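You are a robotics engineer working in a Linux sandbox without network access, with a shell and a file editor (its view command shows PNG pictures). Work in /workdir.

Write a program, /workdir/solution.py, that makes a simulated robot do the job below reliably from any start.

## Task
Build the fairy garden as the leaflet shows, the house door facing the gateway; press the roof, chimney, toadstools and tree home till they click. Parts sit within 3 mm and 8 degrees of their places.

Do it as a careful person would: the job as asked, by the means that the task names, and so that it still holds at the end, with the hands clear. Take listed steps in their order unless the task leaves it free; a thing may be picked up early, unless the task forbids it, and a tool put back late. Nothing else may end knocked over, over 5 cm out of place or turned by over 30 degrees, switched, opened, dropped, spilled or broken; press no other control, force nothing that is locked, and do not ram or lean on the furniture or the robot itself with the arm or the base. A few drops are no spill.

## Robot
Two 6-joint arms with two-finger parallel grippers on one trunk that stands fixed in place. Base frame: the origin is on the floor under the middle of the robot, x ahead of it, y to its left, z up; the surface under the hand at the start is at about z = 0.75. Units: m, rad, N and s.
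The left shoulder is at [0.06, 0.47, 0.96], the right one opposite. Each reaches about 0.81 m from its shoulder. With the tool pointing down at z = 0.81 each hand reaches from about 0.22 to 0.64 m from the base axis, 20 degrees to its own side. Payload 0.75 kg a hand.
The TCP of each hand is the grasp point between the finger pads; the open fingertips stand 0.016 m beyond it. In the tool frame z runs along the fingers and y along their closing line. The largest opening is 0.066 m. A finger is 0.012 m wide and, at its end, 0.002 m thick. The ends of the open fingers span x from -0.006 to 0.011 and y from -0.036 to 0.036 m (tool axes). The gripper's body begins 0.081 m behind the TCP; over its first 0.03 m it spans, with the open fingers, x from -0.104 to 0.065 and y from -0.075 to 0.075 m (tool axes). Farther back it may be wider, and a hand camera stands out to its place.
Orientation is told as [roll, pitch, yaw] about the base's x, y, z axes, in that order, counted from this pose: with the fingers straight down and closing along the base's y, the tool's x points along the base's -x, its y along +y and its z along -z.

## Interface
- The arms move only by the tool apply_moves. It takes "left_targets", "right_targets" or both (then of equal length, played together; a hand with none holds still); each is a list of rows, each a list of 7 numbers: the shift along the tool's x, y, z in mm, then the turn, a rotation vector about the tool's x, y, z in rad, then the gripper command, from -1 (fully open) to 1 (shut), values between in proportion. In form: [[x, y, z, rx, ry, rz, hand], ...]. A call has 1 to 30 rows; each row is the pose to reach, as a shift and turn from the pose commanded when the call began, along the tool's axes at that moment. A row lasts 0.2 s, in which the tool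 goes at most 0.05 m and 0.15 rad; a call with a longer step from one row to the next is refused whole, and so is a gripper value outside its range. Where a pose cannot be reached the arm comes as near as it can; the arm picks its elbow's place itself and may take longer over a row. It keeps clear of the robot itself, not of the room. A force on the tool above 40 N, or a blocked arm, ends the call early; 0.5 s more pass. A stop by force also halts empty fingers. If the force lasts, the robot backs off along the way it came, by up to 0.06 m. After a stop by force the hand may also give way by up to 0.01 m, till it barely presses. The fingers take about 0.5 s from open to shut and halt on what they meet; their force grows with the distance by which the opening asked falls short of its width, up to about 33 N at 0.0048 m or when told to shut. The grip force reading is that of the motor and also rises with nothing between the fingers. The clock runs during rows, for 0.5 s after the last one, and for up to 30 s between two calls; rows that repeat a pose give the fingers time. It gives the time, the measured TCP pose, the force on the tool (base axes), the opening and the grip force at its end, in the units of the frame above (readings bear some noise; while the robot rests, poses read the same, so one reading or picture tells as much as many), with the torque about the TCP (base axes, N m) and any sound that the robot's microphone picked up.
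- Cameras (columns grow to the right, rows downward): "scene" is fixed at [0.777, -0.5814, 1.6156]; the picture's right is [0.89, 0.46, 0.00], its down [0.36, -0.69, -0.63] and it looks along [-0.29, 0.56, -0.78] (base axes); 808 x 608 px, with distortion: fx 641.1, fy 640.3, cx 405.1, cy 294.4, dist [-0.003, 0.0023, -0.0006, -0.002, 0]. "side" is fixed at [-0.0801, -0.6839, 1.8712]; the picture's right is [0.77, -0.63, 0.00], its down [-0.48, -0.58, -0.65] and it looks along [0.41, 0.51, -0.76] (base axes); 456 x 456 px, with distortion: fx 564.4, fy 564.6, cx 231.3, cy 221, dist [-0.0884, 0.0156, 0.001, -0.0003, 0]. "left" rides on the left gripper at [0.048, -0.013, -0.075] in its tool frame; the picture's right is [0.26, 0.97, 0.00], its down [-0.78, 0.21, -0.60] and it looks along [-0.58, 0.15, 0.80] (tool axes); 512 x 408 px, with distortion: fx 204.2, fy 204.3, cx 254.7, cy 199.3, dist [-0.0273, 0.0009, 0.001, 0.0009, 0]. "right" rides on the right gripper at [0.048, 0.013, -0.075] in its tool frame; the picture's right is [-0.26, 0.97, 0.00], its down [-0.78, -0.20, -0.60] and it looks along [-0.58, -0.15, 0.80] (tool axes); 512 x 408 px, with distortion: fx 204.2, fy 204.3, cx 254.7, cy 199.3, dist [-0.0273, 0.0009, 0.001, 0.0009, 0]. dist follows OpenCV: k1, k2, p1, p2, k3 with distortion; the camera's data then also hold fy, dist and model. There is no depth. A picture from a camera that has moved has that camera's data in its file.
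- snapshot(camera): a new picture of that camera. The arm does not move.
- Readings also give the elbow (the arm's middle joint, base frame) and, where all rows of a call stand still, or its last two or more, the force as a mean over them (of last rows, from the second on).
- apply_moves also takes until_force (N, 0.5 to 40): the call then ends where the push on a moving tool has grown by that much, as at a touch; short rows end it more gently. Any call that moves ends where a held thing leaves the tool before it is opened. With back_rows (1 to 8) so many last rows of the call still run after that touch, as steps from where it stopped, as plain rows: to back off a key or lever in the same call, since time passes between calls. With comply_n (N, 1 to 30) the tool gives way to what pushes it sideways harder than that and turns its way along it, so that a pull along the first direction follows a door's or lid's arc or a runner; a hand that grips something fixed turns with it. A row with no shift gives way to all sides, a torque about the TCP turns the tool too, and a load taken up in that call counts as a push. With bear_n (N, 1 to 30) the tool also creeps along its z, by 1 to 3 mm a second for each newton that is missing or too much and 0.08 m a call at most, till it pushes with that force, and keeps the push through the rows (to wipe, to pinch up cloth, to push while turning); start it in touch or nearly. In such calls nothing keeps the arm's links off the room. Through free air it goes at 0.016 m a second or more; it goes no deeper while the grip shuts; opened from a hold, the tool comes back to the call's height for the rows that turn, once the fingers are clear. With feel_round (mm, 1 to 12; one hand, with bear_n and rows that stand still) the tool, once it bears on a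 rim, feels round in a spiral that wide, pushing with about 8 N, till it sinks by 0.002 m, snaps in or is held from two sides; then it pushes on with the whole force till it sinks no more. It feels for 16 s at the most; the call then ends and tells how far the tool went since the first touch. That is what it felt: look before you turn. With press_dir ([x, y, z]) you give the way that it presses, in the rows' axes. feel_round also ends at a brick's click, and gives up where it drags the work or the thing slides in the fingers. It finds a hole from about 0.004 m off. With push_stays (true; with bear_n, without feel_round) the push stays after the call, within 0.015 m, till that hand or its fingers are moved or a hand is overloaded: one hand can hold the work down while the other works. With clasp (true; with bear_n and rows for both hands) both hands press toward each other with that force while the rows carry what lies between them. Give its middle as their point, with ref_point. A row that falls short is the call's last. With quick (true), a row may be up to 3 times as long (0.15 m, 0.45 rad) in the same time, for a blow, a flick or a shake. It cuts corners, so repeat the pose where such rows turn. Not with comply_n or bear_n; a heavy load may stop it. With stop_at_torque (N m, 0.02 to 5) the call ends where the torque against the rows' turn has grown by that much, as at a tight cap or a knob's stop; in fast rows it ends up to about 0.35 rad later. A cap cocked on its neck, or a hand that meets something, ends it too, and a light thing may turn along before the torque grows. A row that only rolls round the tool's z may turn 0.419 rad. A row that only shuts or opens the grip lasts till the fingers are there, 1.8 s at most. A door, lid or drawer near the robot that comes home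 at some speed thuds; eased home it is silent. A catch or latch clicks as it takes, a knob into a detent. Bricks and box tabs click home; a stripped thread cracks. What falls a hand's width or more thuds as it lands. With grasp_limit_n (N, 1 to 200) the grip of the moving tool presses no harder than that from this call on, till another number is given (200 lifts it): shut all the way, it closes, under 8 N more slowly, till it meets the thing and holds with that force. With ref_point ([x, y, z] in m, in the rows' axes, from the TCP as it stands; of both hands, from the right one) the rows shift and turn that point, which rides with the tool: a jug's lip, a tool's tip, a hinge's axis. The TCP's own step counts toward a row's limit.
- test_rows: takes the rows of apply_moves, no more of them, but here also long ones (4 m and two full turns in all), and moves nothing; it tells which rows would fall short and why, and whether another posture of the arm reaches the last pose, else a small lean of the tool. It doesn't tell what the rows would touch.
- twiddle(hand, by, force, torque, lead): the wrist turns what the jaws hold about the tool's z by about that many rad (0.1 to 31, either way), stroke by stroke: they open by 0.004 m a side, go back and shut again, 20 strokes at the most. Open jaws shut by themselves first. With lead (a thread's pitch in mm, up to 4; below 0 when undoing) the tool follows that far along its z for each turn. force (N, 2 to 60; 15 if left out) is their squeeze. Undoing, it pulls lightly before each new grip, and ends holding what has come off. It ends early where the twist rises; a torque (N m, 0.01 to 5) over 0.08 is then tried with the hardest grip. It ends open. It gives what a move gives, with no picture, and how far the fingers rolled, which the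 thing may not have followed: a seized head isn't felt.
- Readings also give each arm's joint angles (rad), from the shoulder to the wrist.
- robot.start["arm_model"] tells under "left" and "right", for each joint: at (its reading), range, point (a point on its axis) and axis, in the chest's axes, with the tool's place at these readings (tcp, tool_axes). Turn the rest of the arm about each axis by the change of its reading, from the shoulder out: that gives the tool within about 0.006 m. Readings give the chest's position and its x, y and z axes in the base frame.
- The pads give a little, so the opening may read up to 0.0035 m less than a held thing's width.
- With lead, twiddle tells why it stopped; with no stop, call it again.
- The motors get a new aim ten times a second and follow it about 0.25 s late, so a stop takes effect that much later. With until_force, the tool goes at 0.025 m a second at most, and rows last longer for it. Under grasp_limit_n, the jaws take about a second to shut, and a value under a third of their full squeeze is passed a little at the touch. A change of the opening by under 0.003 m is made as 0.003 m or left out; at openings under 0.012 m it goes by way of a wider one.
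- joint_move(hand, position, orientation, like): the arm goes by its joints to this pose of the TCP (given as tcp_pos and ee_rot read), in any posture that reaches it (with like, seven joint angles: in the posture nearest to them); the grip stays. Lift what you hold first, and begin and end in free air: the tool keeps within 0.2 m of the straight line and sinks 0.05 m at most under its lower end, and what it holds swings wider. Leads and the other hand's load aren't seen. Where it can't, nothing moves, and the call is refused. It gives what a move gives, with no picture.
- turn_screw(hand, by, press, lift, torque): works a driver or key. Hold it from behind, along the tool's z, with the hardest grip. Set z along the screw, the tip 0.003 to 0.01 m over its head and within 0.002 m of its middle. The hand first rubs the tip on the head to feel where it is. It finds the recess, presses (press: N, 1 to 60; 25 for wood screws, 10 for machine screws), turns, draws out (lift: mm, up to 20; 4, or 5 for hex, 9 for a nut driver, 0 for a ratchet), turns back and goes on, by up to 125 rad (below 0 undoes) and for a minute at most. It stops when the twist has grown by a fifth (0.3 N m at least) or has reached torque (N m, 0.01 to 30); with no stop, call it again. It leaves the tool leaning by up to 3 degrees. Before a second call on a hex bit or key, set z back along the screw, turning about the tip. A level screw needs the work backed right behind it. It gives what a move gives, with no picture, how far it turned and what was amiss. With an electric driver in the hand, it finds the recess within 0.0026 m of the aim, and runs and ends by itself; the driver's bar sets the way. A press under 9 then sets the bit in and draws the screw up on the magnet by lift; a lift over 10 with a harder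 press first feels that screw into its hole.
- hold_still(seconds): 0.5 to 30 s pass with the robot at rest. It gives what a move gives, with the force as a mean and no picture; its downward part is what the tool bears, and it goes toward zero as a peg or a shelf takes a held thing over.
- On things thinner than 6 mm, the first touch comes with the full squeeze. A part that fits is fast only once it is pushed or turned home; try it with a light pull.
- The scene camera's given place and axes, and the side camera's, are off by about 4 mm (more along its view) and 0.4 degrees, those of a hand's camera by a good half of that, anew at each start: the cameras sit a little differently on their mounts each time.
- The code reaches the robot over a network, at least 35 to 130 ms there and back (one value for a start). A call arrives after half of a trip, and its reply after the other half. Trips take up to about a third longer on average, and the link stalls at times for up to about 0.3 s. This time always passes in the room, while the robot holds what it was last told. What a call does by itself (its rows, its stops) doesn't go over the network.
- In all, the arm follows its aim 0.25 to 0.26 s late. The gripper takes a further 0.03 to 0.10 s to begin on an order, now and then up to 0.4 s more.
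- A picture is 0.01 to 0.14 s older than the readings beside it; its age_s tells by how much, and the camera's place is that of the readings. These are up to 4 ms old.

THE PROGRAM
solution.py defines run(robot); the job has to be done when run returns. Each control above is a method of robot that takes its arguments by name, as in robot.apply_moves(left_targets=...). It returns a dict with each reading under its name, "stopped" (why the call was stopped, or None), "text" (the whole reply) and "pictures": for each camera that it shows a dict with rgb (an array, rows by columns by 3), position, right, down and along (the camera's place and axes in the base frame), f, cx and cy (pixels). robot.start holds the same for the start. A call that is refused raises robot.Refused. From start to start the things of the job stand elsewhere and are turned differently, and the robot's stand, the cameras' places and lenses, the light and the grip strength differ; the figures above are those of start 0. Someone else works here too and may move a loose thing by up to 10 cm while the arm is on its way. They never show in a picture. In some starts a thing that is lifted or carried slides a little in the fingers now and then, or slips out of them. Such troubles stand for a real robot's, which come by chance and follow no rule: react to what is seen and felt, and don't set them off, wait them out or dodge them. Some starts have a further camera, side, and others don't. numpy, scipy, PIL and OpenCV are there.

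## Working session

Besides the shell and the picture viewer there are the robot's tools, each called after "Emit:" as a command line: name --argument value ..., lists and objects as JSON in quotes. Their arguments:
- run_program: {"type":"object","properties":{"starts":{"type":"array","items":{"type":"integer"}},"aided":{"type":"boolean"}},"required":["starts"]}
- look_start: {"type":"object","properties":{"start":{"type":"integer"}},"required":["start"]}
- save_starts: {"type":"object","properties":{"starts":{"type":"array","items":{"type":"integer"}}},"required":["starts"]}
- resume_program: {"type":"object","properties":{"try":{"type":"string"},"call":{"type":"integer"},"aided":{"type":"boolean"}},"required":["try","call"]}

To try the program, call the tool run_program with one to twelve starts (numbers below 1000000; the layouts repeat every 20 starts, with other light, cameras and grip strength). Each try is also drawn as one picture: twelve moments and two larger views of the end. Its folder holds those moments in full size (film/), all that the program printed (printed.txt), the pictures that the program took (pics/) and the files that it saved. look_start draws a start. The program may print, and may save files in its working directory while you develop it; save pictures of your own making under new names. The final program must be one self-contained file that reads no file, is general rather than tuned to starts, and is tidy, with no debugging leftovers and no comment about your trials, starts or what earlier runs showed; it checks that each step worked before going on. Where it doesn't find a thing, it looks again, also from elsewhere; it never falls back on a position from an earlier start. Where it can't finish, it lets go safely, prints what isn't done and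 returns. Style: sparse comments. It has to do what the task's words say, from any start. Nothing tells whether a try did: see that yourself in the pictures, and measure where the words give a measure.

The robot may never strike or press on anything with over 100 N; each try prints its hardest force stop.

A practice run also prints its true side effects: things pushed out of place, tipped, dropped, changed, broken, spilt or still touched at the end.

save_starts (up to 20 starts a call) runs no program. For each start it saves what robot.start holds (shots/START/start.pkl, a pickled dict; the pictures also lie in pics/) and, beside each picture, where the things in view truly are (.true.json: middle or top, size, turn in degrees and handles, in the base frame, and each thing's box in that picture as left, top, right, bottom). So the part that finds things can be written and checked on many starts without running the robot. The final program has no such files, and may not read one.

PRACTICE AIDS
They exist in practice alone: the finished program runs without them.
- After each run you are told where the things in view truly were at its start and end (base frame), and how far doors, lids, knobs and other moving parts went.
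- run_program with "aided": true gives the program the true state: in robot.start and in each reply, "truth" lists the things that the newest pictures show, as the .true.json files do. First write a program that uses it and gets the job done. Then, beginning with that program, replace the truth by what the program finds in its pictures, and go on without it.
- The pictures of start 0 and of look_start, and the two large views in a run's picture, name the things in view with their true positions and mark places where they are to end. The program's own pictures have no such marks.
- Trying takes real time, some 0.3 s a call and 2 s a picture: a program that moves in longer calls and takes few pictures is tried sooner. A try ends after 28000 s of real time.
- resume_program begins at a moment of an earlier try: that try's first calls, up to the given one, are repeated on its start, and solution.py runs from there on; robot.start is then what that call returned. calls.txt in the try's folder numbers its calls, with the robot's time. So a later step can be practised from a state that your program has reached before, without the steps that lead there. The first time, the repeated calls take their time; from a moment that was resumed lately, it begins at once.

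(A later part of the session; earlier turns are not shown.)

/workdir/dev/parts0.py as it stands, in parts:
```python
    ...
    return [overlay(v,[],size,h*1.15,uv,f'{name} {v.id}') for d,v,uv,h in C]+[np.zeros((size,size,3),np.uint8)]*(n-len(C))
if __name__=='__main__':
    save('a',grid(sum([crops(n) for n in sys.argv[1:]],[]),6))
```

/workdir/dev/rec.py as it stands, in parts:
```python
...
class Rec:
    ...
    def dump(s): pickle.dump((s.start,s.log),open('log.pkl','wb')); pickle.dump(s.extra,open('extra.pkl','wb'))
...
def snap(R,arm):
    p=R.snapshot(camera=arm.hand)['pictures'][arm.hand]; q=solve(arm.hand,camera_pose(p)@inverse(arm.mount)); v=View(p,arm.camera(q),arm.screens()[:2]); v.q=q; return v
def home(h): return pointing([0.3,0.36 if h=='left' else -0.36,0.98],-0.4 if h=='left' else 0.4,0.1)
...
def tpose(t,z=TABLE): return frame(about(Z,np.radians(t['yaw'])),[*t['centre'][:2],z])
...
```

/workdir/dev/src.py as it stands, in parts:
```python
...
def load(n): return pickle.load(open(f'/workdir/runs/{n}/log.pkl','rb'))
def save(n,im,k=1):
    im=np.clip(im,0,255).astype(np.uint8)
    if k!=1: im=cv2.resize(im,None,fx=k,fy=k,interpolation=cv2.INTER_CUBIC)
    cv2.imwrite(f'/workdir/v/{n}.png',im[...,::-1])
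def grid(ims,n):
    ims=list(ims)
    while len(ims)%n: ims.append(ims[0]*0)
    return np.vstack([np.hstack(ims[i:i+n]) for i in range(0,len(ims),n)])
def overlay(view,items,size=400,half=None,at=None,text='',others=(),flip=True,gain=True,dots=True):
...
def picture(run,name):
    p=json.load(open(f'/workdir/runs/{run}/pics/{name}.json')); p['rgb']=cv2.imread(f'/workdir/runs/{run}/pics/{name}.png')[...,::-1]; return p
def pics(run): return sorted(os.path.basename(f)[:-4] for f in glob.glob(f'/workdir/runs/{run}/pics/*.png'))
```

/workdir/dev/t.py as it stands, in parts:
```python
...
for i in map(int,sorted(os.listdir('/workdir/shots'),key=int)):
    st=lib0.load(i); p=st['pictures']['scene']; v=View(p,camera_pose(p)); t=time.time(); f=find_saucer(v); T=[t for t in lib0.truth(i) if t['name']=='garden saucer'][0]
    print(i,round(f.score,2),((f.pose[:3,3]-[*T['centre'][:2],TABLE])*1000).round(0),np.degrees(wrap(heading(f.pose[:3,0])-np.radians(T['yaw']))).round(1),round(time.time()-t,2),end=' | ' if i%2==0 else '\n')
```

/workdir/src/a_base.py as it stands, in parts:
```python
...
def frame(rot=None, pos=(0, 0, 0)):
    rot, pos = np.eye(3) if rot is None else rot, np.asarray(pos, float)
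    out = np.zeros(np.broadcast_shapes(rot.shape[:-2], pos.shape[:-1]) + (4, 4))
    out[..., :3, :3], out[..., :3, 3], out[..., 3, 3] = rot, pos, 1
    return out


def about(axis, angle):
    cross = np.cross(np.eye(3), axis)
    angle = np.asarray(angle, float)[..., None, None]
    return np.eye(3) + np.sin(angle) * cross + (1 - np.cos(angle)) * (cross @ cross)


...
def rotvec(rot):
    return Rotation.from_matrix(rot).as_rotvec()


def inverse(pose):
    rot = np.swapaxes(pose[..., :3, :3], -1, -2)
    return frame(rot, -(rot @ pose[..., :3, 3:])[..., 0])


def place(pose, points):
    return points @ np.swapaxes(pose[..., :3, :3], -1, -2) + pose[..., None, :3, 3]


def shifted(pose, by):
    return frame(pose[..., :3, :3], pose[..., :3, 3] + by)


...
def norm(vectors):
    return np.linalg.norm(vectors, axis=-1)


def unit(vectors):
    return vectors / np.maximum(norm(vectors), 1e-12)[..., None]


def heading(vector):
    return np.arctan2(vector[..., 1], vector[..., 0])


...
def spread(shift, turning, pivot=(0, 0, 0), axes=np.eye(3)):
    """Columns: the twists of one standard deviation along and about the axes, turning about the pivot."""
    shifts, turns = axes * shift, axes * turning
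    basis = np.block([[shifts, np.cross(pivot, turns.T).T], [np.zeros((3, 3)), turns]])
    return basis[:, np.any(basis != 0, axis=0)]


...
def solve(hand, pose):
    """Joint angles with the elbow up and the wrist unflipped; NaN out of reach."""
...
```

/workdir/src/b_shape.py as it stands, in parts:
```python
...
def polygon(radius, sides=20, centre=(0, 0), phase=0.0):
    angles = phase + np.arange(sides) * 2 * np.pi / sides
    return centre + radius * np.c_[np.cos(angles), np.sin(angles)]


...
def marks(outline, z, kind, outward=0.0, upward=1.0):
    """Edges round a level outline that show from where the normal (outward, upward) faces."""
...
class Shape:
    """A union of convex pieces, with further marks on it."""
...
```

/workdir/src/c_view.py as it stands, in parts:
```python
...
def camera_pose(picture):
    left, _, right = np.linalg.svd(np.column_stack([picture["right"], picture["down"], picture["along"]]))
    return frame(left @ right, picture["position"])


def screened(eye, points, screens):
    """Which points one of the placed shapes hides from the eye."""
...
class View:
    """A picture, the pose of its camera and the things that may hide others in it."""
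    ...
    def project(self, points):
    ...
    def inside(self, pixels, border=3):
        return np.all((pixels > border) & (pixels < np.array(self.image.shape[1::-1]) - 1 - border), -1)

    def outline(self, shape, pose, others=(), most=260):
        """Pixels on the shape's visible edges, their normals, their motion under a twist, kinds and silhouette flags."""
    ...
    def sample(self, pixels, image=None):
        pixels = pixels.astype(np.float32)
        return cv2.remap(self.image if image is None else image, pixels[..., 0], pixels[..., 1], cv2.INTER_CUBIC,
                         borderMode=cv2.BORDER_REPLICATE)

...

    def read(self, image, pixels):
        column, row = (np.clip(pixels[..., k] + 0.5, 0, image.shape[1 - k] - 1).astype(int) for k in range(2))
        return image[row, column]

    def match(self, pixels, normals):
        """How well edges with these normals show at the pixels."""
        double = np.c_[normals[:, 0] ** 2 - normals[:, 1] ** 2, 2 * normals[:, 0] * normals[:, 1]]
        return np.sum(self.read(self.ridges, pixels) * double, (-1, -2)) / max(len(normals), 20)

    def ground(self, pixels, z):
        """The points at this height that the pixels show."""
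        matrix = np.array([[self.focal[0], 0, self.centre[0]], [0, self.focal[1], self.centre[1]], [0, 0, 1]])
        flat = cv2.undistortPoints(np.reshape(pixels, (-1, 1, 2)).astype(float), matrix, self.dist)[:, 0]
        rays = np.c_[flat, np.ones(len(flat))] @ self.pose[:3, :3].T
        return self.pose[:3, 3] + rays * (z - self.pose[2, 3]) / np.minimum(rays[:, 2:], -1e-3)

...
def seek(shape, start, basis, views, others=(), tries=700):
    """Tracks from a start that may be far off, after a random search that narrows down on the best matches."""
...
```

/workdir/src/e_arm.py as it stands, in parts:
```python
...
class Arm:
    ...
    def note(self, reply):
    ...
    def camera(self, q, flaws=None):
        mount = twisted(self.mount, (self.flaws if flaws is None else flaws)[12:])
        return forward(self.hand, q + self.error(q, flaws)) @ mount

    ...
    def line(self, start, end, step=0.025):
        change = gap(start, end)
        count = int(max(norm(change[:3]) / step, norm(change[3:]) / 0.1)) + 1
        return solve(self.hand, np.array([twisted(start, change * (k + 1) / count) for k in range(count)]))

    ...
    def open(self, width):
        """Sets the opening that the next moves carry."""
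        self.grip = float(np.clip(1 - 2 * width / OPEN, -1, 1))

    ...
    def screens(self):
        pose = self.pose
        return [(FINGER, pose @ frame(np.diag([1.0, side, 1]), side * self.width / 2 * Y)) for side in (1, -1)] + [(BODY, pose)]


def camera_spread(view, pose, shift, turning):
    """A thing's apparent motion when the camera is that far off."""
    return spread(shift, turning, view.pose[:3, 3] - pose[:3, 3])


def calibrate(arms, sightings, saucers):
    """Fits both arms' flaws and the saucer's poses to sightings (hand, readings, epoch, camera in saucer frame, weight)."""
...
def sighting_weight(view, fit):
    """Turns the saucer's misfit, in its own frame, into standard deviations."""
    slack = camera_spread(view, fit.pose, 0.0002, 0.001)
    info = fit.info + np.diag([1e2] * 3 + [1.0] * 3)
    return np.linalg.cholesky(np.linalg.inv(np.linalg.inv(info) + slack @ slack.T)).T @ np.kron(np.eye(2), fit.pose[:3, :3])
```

```bash
cd /workdir
cat > src/g_find.py <<'EOF'


# ---------------------------------------------------------------- finding things

CELL = 0.0025
FLOOR = box(np.arange(0.2, 0.86, CELL), np.arange(-0.62, 0.6, CELL), [TABLE]).reshape(264, -1, 3)


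def shifts(reach, step):
    span = np.arange(-reach, reach + step / 2, step)
    return box(span, span, [0])


def chart(views, paint, height):
    """The views' paint(view) laid onto a level plane and averaged, the sharpest view counting most."""
    total, weights = 0, 1e-3
    for view in views:
        sight = view.pose[:3, 3] - FLOOR - height * Z
        pixels = view.project(FLOOR + height * Z)
        weight = (sight[..., 2] / norm(sight) ** 2 * view.focal[0] * MM) ** 4 * view.inside(pixels) * view.read(view.clear, pixels)
        total, weights = total + view.read(paint(view), pixels) * weight[..., None], weights + weight
    return total / weights[..., None]


def disc(radius):
    kernel = cv2.getStructuringElement(cv2.MORPH_ELLIPSE, (2 * round(radius / CELL) + 1,) * 2)
    return kernel / kernel.sum()


def peaks(score, count, apart):
    score, found = score.copy(), []
    for _ in range(count):
        found.append(FLOOR.reshape(-1, 3)[score.argmax()])
        score[norm(FLOOR - found[-1]) < apart] = -np.inf
    return found


def greenery(view):
    red, green, blue = cv2.split(cv2.blur(view.image, (3, 3)))
    return np.where((green > 1.04 * red + 2) & (green > 1.2 * blue), 1, -0.5)[..., None]


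def find_saucer(view, others=()):
    """Fits the saucer to the round patch of green."""
    centre, = peaks(cv2.filter2D(chart([view], greenery, LAWN * MM)[..., 0], -1, disc(0.12)), 1, 0)
    moves, found = shifts(0.015, 0.003), []
    for pose in frame(about(Z, np.radians(np.arange(0, 360, 4))), centre):
        pixels, normals, flow, _, _ = view.outline(SAUCER, pose, others)
        score = view.match(pixels + np.moveaxis(flow[..., :3] @ moves.T, 2, 0), normals)
        found.append((score.max(), shifted(pose, moves[score.argmax()])))
    basis = spread((0.004, 0.004, 0.006), (0.04, 0.04, 0.03), LAWN * MM * Z)
    return max((seek(SAUCER, pose, basis, [view], others) for _, pose in sorted(found, key=lambda f: -f[0])[:5]),
               key=lambda fit: fit.score)
EOF
python - <<'EOF'
import re
p='/workdir/src/c_view.py'; s=open(p).read()
s=s.replace('''    def read(self, image, pixels):''','''    def coarse(self):
        rows, columns = (np.arange(3, size, 6) for size in self.image.shape[:2])
        return np.dstack(np.meshgrid(columns, rows))

    def fine(self, image):
        return cv2.resize(image.astype(np.float32), None, fx=6, fy=6, interpolation=cv2.INTER_LINEAR)

    @cached_property
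    def clear(self):
        """Where the robot itself is out of the picture."""
        pixels = self.coarse()
        hidden = screened(self.pose[:3, 3], self.ground(pixels, TABLE), self.screens).reshape(pixels.shape[:2])
        return self.fine(cv2.dilate(hidden.astype(np.uint8), np.ones((3, 3)))) < 0.5

    def read(self, image, pixels):''')
open(p,'w').write(s)
EOF
cat > dev/sv.py <<'EOF'
from rec import *
RUNS=[f'014_start{k}' for k in range(40,50)]+[f'015_start{k}' for k in range(50,60)]
def views_of(run):
    s,log=load(run)
    class R: start=s
    arms={h:Arm(R,h) for h in HANDS}; V=[]
    for i,e in enumerate(log):
        if 'left_tcp_pos' in e['r']:
            for a in arms.values(): a.note(e['r'])
        if e['name']=='snapshot' and e['k']['camera'] in HANDS:
            h=e['k']['camera']; a=arms[h]; p=picture(run,f'{i+1:03d}_{h}'); q=solve(h,camera_pose(p)@inverse(a.mount)); o=arms[HANDS[h=='left']]
            v=View(p,a.camera(q),a.screens()[:2]+o.screens()); v.readings=q; v.hand=h; v.local=[(sh,inverse(v.pose)@P) for sh,P in v.screens[:2]]; V.append(v)
    T={}
    for t in s['truth']+[t for e in log for t in e['r'].get('truth',[])]: T.setdefault((t['name'],round(t['centre'][0],2) if 'fence' in t['name'] else 0),t)
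    return arms,V,list(T.values())
def repose(arms,V):
    for v in V: v.pose=arms[v.hand].camera(v.readings); v.screens[:2]=[(sh,v.pose@P) for sh,P in v.local]
if __name__=='__main__':
  for run in RUNS[int(sys.argv[1])::2]:
    t0=time.time(); arms,V,T=views_of(run); sg=[]; S=None; out=[]
    for h in HANDS:
        mine=[v for v in V if v.hand==h]
        c,=peaks(cv2.filter2D(chart(mine,greenery,LAWN*MM)[...,0],-1,disc(0.12)),1,0)
        mine.sort(key=lambda v:-len(v.outline(SAUCER,frame(pos=c))[0])*unit(v.pose[:3,3]-c)[2]); n=0
        for v in mine:
            f=find_saucer(v) if n==0 else seek(SAUCER,S[0],camera_spread(v,S[0],0.004,0.025),[v])
            out.append(f'{f.score:.2f}/{f.count}')
            if f.score>0.6 and f.count>50:
                if S is None: S=[frame(about(Z,heading(f.pose[:3,0])),[*f.pose[:2,3],TABLE])]
                n+=1; sg.append((h,v.readings,0,inverse(f.pose)@v.pose,sighting_weight(v,f))); S,r=calibrate(arms,sg,S); repose(arms,V)
    ts=[t for t in T if t['name']=='garden saucer'][0]
    print(run[-2:],' '.join(out),gap(tpose(ts),S[0])[[0,1,5]]*1000,round(np.abs(r).max(),1),round(time.time()-t0))
    pickle.dump((S,sg,{h:a.flaws for h,a in arms.items()}),open(f'/workdir/runs/{run}/cal.pkl','wb'))
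EOF
cd dev; export OMP_NUM_THREADS=1 OPENBLAS_NUM_THREADS=1; python sv.py 0 > /tmp/o0 & python sv.py 1 > /tmp/o1; wait; cat /tmp/o0 /tmp/o1 | sort
```

```text
Traceback (most recent call last):
  File "/workdir/dev/sv.py", line 20, in <module>
    t0=time.time(); arms,V,T=views_of(run); sg=[]; S=None; out=[]
                             ~~~~~~~~^^^^^
  File "/workdir/dev/sv.py", line 11, in views_of
    h=e['k']['camera']; a=arms[h]; p=picture(run,f'{i+1:03d}_{h}'); q=solve(h,camera_pose(p)@inverse(a.mount)); o=arms[HANDS[h=='left']]
                                     ~~~~~~~^^^^^^^^^^^^^^^^^^^^^^
  File "/workdir/dev/src.py", line 29, in picture
    p=json.load(open(f'/workdir/runs/{run}/pics/{name}.json')); p['rgb']=cv2.imread(f'/workdir/runs/{run}/pics/{name}.png')[...,::-1]; return p
                ~~~~^^^^^^^^^^^^^^^^^^^^^^^^^^^^^^^^^^^^^^^^^
FileNotFoundError: [Errno 2] No such file or directory: '/workdir/runs/014_start40/pics/005_left.json'
Traceback (most recent call last):
  File "/workdir/dev/sv.py", line 20, in <module>
    t0=time.time(); arms,V,T=views_of(run); sg=[]; S=None; out=[]
                             ~~~~~~~~^^^^^
  File "/workdir/dev/sv.py", line 11, in views_of
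    h=e['k']['camera']; a=arms[h]; p=picture(run,f'{i+1:03d}_{h}'); q=solve(h,camera_pose(p)@inverse(a.mount)); o=arms[HANDS[h=='left']]
                                     ~~~~~~~^^^^^^^^^^^^^^^^^^^^^^
  File "/workdir/dev/src.py", line 29, in picture
    p=json.load(open(f'/workdir/runs/{run}/pics/{name}.json')); p['rgb']=cv2.imread(f'/workdir/runs/{run}/pics/{name}.png')[...,::-1]; return p
                ~~~~^^^^^^^^^^^^^^^^^^^^^^^^^^^^^^^^^^^^^^^^^
FileNotFoundError: [Errno 2] No such file or directory: '/workdir/runs/014_start41/pics/007_left.json'
```

```bash
cd /workdir && ls runs/014_start40/pics | grep png | tr '\n' ' '; head -8 runs/014_start40/calls.txt | cut -c1-150; cd dev; python - <<'EOF'
p='/workdir/dev/sv.py'; s=open(p).read()
s=s.replace("p=picture(run,f'{i+1:03d}_{h}')","p=picture(run,names.pop(0))").replace("V=[]\n","V=[]; names=[n for n in pics(run) if n[4:] in HANDS and n[:3]!='000']\n")
open(p,'w').write(s)
EOF
export OMP_NUM_THREADS=1 OPENBLAS_NUM_THREADS=1; python sv.py 0 > /tmp/o0 & python sv.py 1 > /tmp/o1; wait; cat /tmp/o0 /tmp/o1 | sort
```

```text
000_left.png 000_right.png 000_scene.png 000_side.png 004_scene.png 006_left.png 009_left.png 011_left.png 014_left.png 016_left.png 018_left.png 021_left.png 023_left.png 027_right.png 030_right.png 032_right.png 035_right.png 037_right.png 039_right.png 042_right.png 044_right.png 1 2.4 s apply_moves
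2 5.4 s apply_moves
3 5.5 s snapshot
4 8.6 s apply_moves
5 8.7 s snapshot
6 11.5 s apply_moves
7 11.6 s snapshot
8 14.4 s apply_moves
40 0.92/173 0.93/76 0.93/88 0.90/53 0.92/22 0.89/8 0.21/12 0.00/0 0.92/171 0.92/74 0.91/59 0.91/44 0.92/12 0.88/6 0.00/0 0.00/0 [-3.04 -0.51 -6.59] 1.0 3
41 0.93/111 0.94/93 0.93/29 0.92/39 0.00/0 0.00/0 0.00/0 0.00/0 0.92/91 0.92/62 0.93/38 0.16/14 0.00/0 0.00/0 0.00/0 0.00/0 [ -5.1    0.92 -34.05] 1.2 2
42 0.91/173 0.92/104 0.92/100 0.91/70 0.91/23 0.89/12 0.17/20 0.00/0 0.92/158 0.90/78 0.91/52 0.91/42 0.89/5 0.00/0 0.00/0 0.00/0 [-0.57 -0.7  -6.06] 1.1 3
43 0.92/165 0.89/71 0.91/77 0.92/86 0.90/23 0.00/0 0.00/0 0.00/0 0.91/106 0.91/40 0.91/34 0.07/11 0.91/16 0.00/0 0.00/0 0.00/0 [ 1.45 -2.83 -0.23] 0.6 2
44 0.93/141 0.92/111 0.94/84 0.93/52 0.92/58 0.92/46 0.90/18 0.00/0 0.92/148 0.92/75 0.92/49 0.90/9 0.45/47 0.00/0 0.00/0 0.00/0 [ 2.87  9.05 17.2 ] 1.0 3
45 0.94/140 0.94/123 0.94/110 0.94/105 0.94/74 0.93/37 0.95/32 0.00/0 0.90/122 0.90/36 0.12/11 0.00/0 0.00/0 0.00/0 0.00/0 0.00/0 [-3.44 -2.03  6.05] 1.0 2
46 0.91/149 0.92/105 0.93/107 0.93/76 0.93/60 0.92/33 0.93/20 0.00/0 0.91/159 0.92/51 0.91/40 0.90/34 0.90/4 0.00/0 0.00/0 0.00/0 [5.39 6.88 1.82] 0.8 2
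47 0.90/152 0.89/110 0.90/94 0.89/95 0.90/45 0.90/33 0.88/17 0.00/0 0.90/153 0.88/77 0.90/41 0.34/48 0.00/0 0.00/0 0.00/0 0.00/0 [ 1.51 -1.96 -3.74] 0.8 2
48 0.93/134 0.93/103 0.93/134 0.92/112 0.93/76 0.92/37 0.93/22 0.00/0 0.92/127 0.93/45 0.11/23 0.25/40 0.00/0 0.00/0 0.00/0 0.00/0 [4.76 0.48 0.98] 1.2 2
49 0.93/172 0.92/59 0.93/56 0.92/26 0.91/24 0.91/15 0.00/0 0.00/0 0.93/160 0.93/92 0.93/66 0.93/53 0.91/7 0.91/5 0.41/21 0.00/0 [-7.4   9.74 15.05] 1.3 3
50 0.93/163 0.93/93 0.93/95 0.92/64 0.91/25 0.92/19 0.29/13 0.00/0 0.93/158 0.94/88 0.92/57 0.91/7 0.93/40 0.91/6 0.00/0 0.00/0 [-0.93 -5.37 -8.68] 0.8 3
51 0.91/123 0.91/130 0.92/117 0.91/47 0.91/58 0.90/105 0.91/22 0.00/0 0.92/138 0.87/54 0.93/34 0.91/8 0.24/38 0.00/0 0.00/0 0.00/0 [  4.91  -6.68 -24.63] 2.0 3
52 0.94/171 0.93/99 0.94/87 0.92/67 0.92/17 0.91/15 0.41/9 0.00/0 0.92/159 0.92/67 0.92/76 0.59/54 0.90/10 0.92/14 0.00/0 0.00/0 [ 4.65 -1.24  7.73] 1.0 3
53 0.93/130 0.94/108 0.94/94 0.93/144 0.93/101 0.93/61 0.94/46 0.19/6 0.92/103 0.92/27 0.00/0 0.00/0 0.00/0 0.00/0 0.00/0 0.00/0 [  7.39  -5.14 -15.14] 1.5 2
54 0.92/168 0.93/105 0.93/105 0.92/75 0.92/29 0.90/15 0.27/19 0.00/0 0.91/160 0.91/76 0.91/50 0.89/52 0.89/6 0.00/0 0.00/0 0.00/0 [3.79 1.3  2.15] 1.0 3
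55 0.93/163 0.94/94 0.92/102 0.93/77 0.93/27 0.90/14 0.32/7 0.00/0 0.92/159 0.91/75 0.92/49 0.92/36 0.00/0 0.00/0 0.00/0 0.00/0 [ 1.58 -1.33 -8.3 ] 1.1 2
56 0.93/129 0.93/128 0.93/96 0.93/61 0.93/58 0.91/72 0.93/22 0.00/0 0.92/130 0.90/68 0.92/33 0.89/6 0.89/4 0.00/0 0.00/0 0.00/0 [-3.46 -3.99 -6.84] 1.0 3
57 0.91/160 0.90/102 0.91/82 0.90/117 0.91/56 0.89/30 0.00/0 0.00/0 0.93/153 0.92/22 0.94/66 0.94/34 0.93/7 0.00/0 0.00/0 0.00/0 [ 8.95 -5.91 -4.27] 1.6 2
58 0.90/162 0.91/109 0.90/98 0.90/98 0.90/44 0.89/15 0.90/22 0.00/0 0.93/158 0.94/52 0.93/40 0.93/39 0.00/0 0.00/0 0.00/0 0.00/0 [ 0.76  3.03 16.01] 2.2 2
59 0.94/143 0.95/109 0.94/103 0.92/103 0.94/64 0.92/31 0.94/22 0.00/0 0.91/140 0.87/63 0.91/24 0.21/47 0.00/0 0.00/0 0.00/0 0.00/0 [-2.73 -1.92 -6.78] 1.0 2
```

```bash
cd /workdir/dev && cat >> sv.py <<'EOF'
def calibrated(run):
    arms,V,T=views_of(run); S,sg,fl=pickle.load(open(f'/workdir/runs/{run}/cal.pkl','rb'))
    for h in HANDS: arms[h].flaws=fl[h]
    repose(arms,V); return arms,V,T,S[0]
EOF
python - <<'EOF'
from sv import *
ims=[]
for run in RUNS:
    arms,V,T,S=calibrated(run)
    m=chart(V,lambda v:v.image/np.percentile(v.image,90)*220,0.005)[::-1,::-1]; m=np.ascontiguousarray(m.astype(np.float32)); cv2.putText(m,run[-2:],(3,15),0,0.5,(255,255,255)); ims.append(m)
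save('a',grid(ims,4))
EOF
```

```text
(no output)
```

View /workdir/v/a.png

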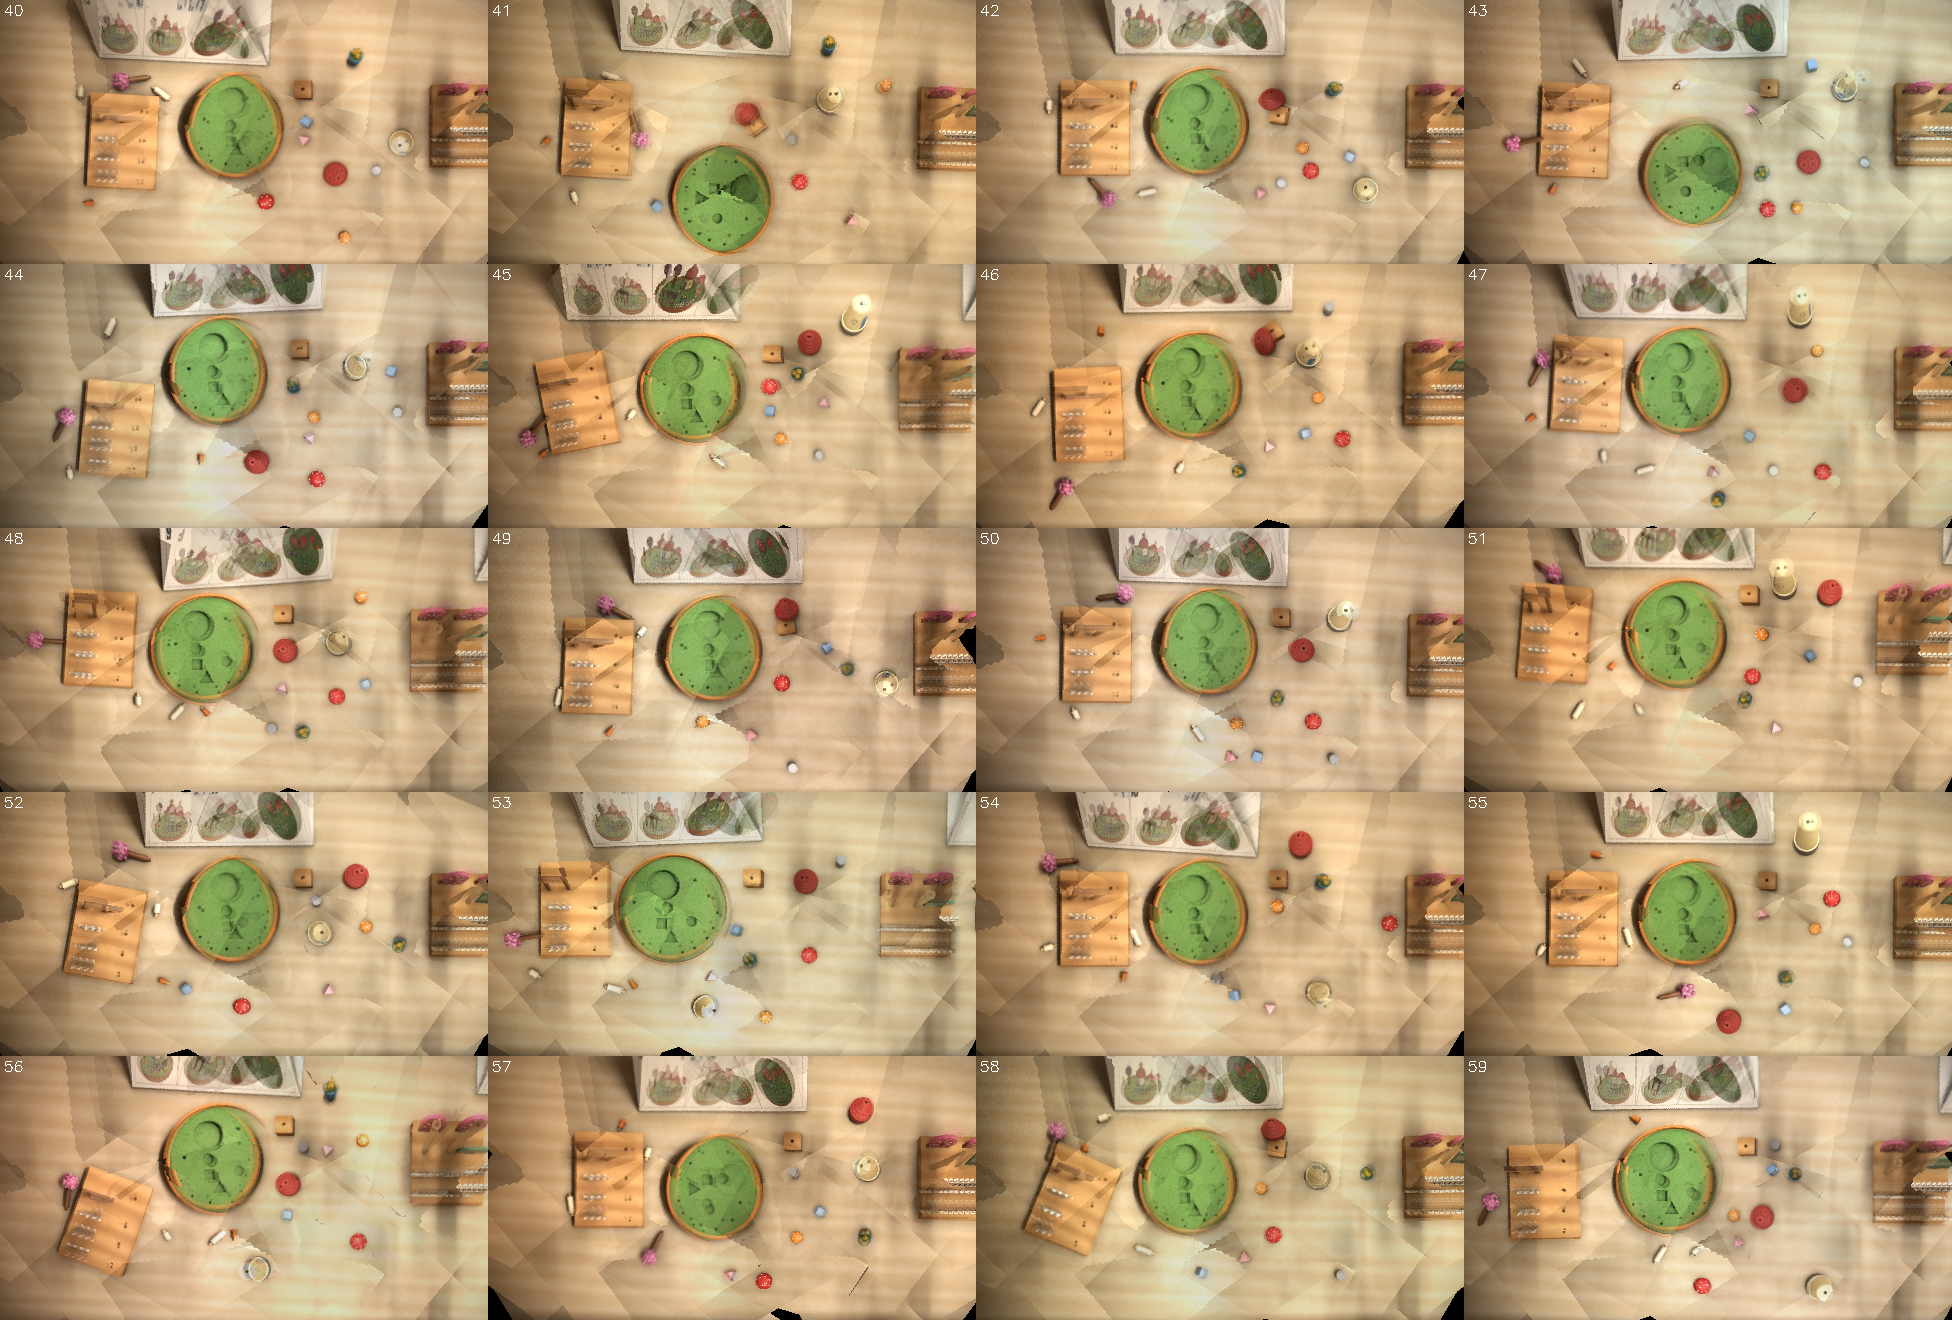

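```bash
cd /workdir/dev && python - <<'EOF'
from sv import *
def ortho(v,P,xs,ys,z,k):
    G=box(np.arange(*xs,1/k),np.arange(*ys,1/k),[z]).reshape(int(round((xs[1]-xs[0])*k)),-1,3)[::-1,::-1]*MM
    im=v.sample(v.project(place(P,G.reshape(-1,3)).reshape(G.shape))); im=np.ascontiguousarray(np.clip(im/np.percentile(im,98)*240,0,255).astype(np.uint8))
    for x in range(xs[0],xs[1],20): cv2.putText(im,str(x),(0,int((xs[1]-x)*k)+3),0,0.3,(0,255,255)); cv2.line(im,(22,int((xs[1]-x)*k)),(32,int((xs[1]-x)*k)),(0,255,255))
    for y in range(ys[0],ys[1],20): cv2.putText(im,str(y),(int((ys[1]-y)*k)-8,8),0,0.3,(0,255,255)); cv2.line(im,(int((ys[1]-y)*k),10),(int((ys[1]-y)*k),20),(0,255,255))
    return im
ims=[]
for run in (RUNS[2],RUNS[13]):
    arms,V,T,S=calibrated(run); G=S@inverse(tpose([t for t in T if 'saucer' in t['name']][0])); g=[t for t in T if 'gate' in t['name']][0]; P=G@tpose(g)@frame(about(Z,np.pi/2))
    for i in (3,4,5): ims.append(ortho(V[i],P,(-220,80),(-160,80),20,2))
save('a',grid(ims,3))
EOF
```

```text
(no output)
```

View /workdir/v/a.png

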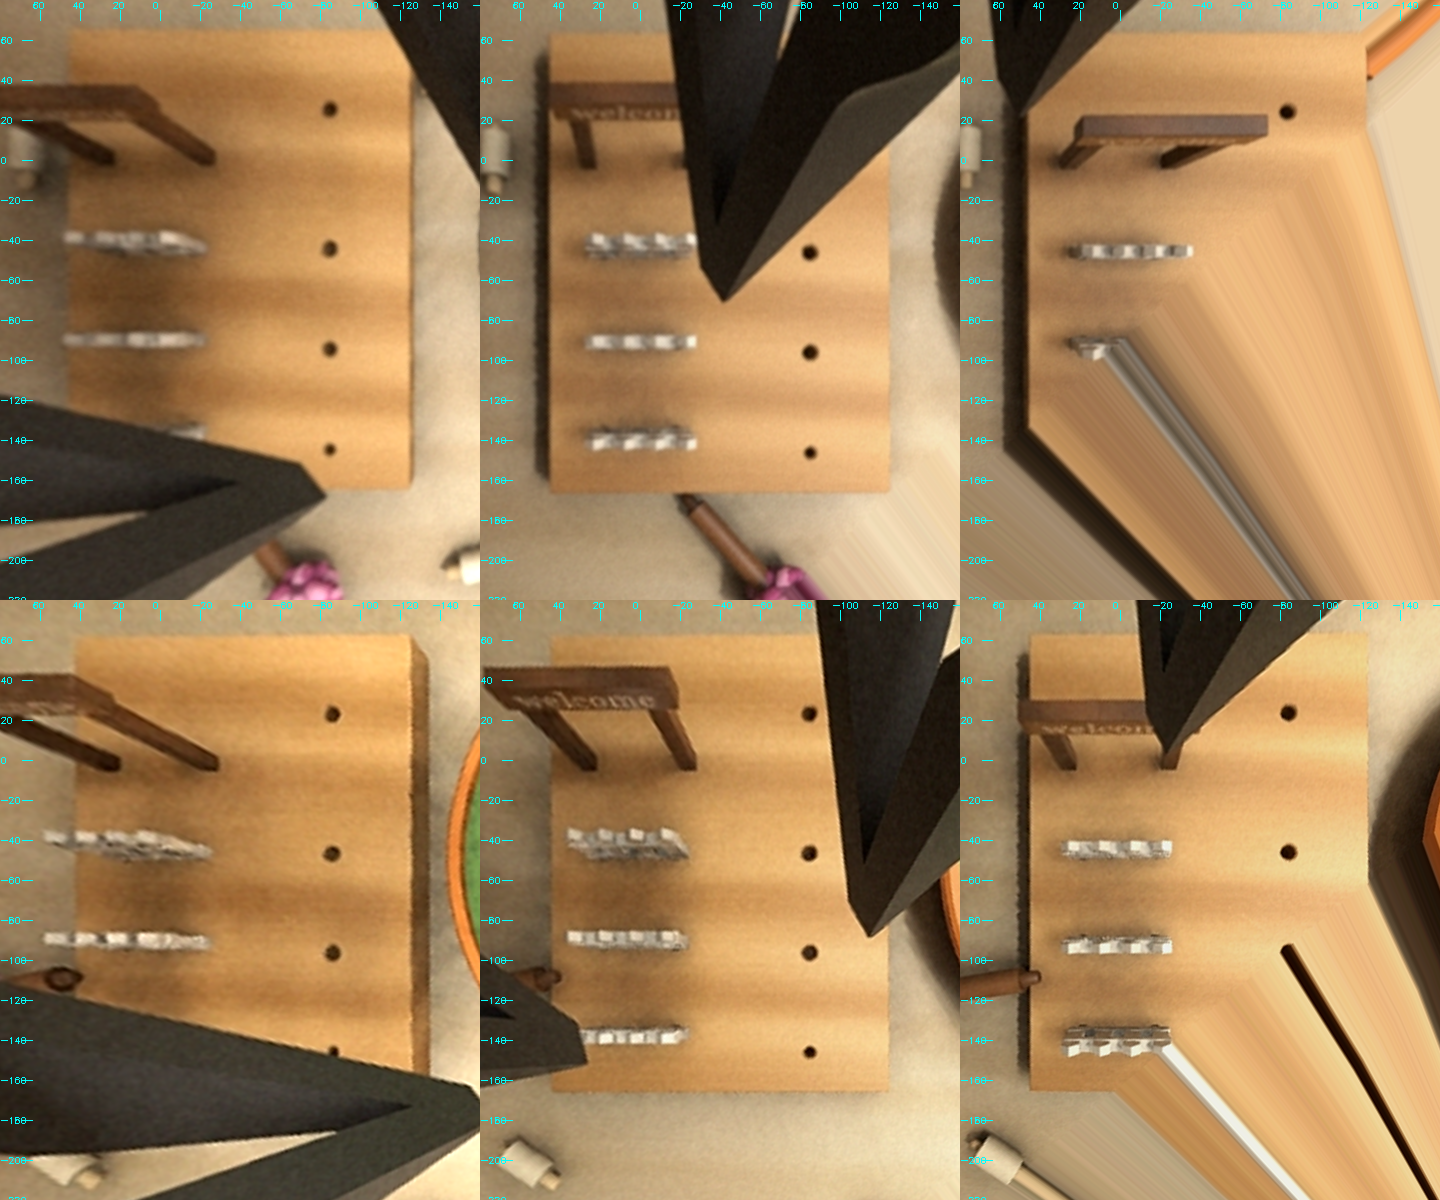

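```bash
cd /workdir/dev && python - <<'EOF'
from sv import *
# leaflet and block
arms,V,T,S=calibrated(RUNS[2]); G=S@inverse(tpose([t for t in T if 'saucer' in t['name']][0]))
ims=[]
for z in (0,):
  for lean in (20,25,30):
    sh=Shape([place(frame(about(Y,np.radians(lean))),box((0,1),(-210,210),(0,297)))])
    f=seek(sh,frame(pos=(0.725,0.06,TABLE)),spread((0.01,0.01,0),(0,0.03,0.03)),[V[6],V[14],V[15]]); print(lean,f.score,f.pose[:3,3]*1000,rotvec(f.pose[:3,:3])*57.3)
ims=[overlay(v,[(sh,f.pose)],500,flip=True) for v in (V[6],V[14])]
for w,h in product((20,22,24),(14,16,18)):
    sh=Shape([box((-w,w),(-w,w),(0,h))],[marks(polygon(3.8,12),h,DARK)]); sc=[]
    for r,c in ((0,(0.637,-0.137)),(4,(0.645,-0.13)),(10,(0.635,-0.14))):
        a,W,_,_=calibrated(RUNS[r]); W=sorted(W,key=lambda v:norm(v.pose[:3,3]-(*c,TABLE))+(len(v.outline(sh,frame(pos=(*c,TABLE)))[0])<20))[:3]
        fs=[seek(sh,frame(pos=(*c,TABLE)),spread((0.01,0.01,0),(0,0,0.05)),[v]) for v in W]; sc.append(np.mean([f.score for f in fs]))
    print(w,h,np.array(sc))
    if (w,h)==(22,16): ims+=[overlay(v,[(sh,f.pose)],500) for v,f in zip(W[:2],fs)]
save('a',grid(ims,4))
EOF
```

```text
20 0.6209138899248371 [743.98  40.34 750.  ] [ 0.    6.15 -0.93]
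25 0.7326038494931886 [733.25  38.58 750.  ] [ 0.    1.77 -0.45]
30 0.7200326095063236 [733.19  38.76 750.  ] [ 0.   -3.19 -0.49]
20 14 [0.78 0.81 0.81]
20 16 [0.77 0.8  0.81]
20 18 [0.75 0.78 0.8 ]
22 14 [0.76 0.8  0.8 ]
22 16 [0.76 0.79 0.8 ]
22 18 [0.73 0.77 0.77]
24 14 [0.57 0.6  0.49]
24 16 [0.55 0.61 0.42]
24 18 [0.54 0.59 0.43]
```

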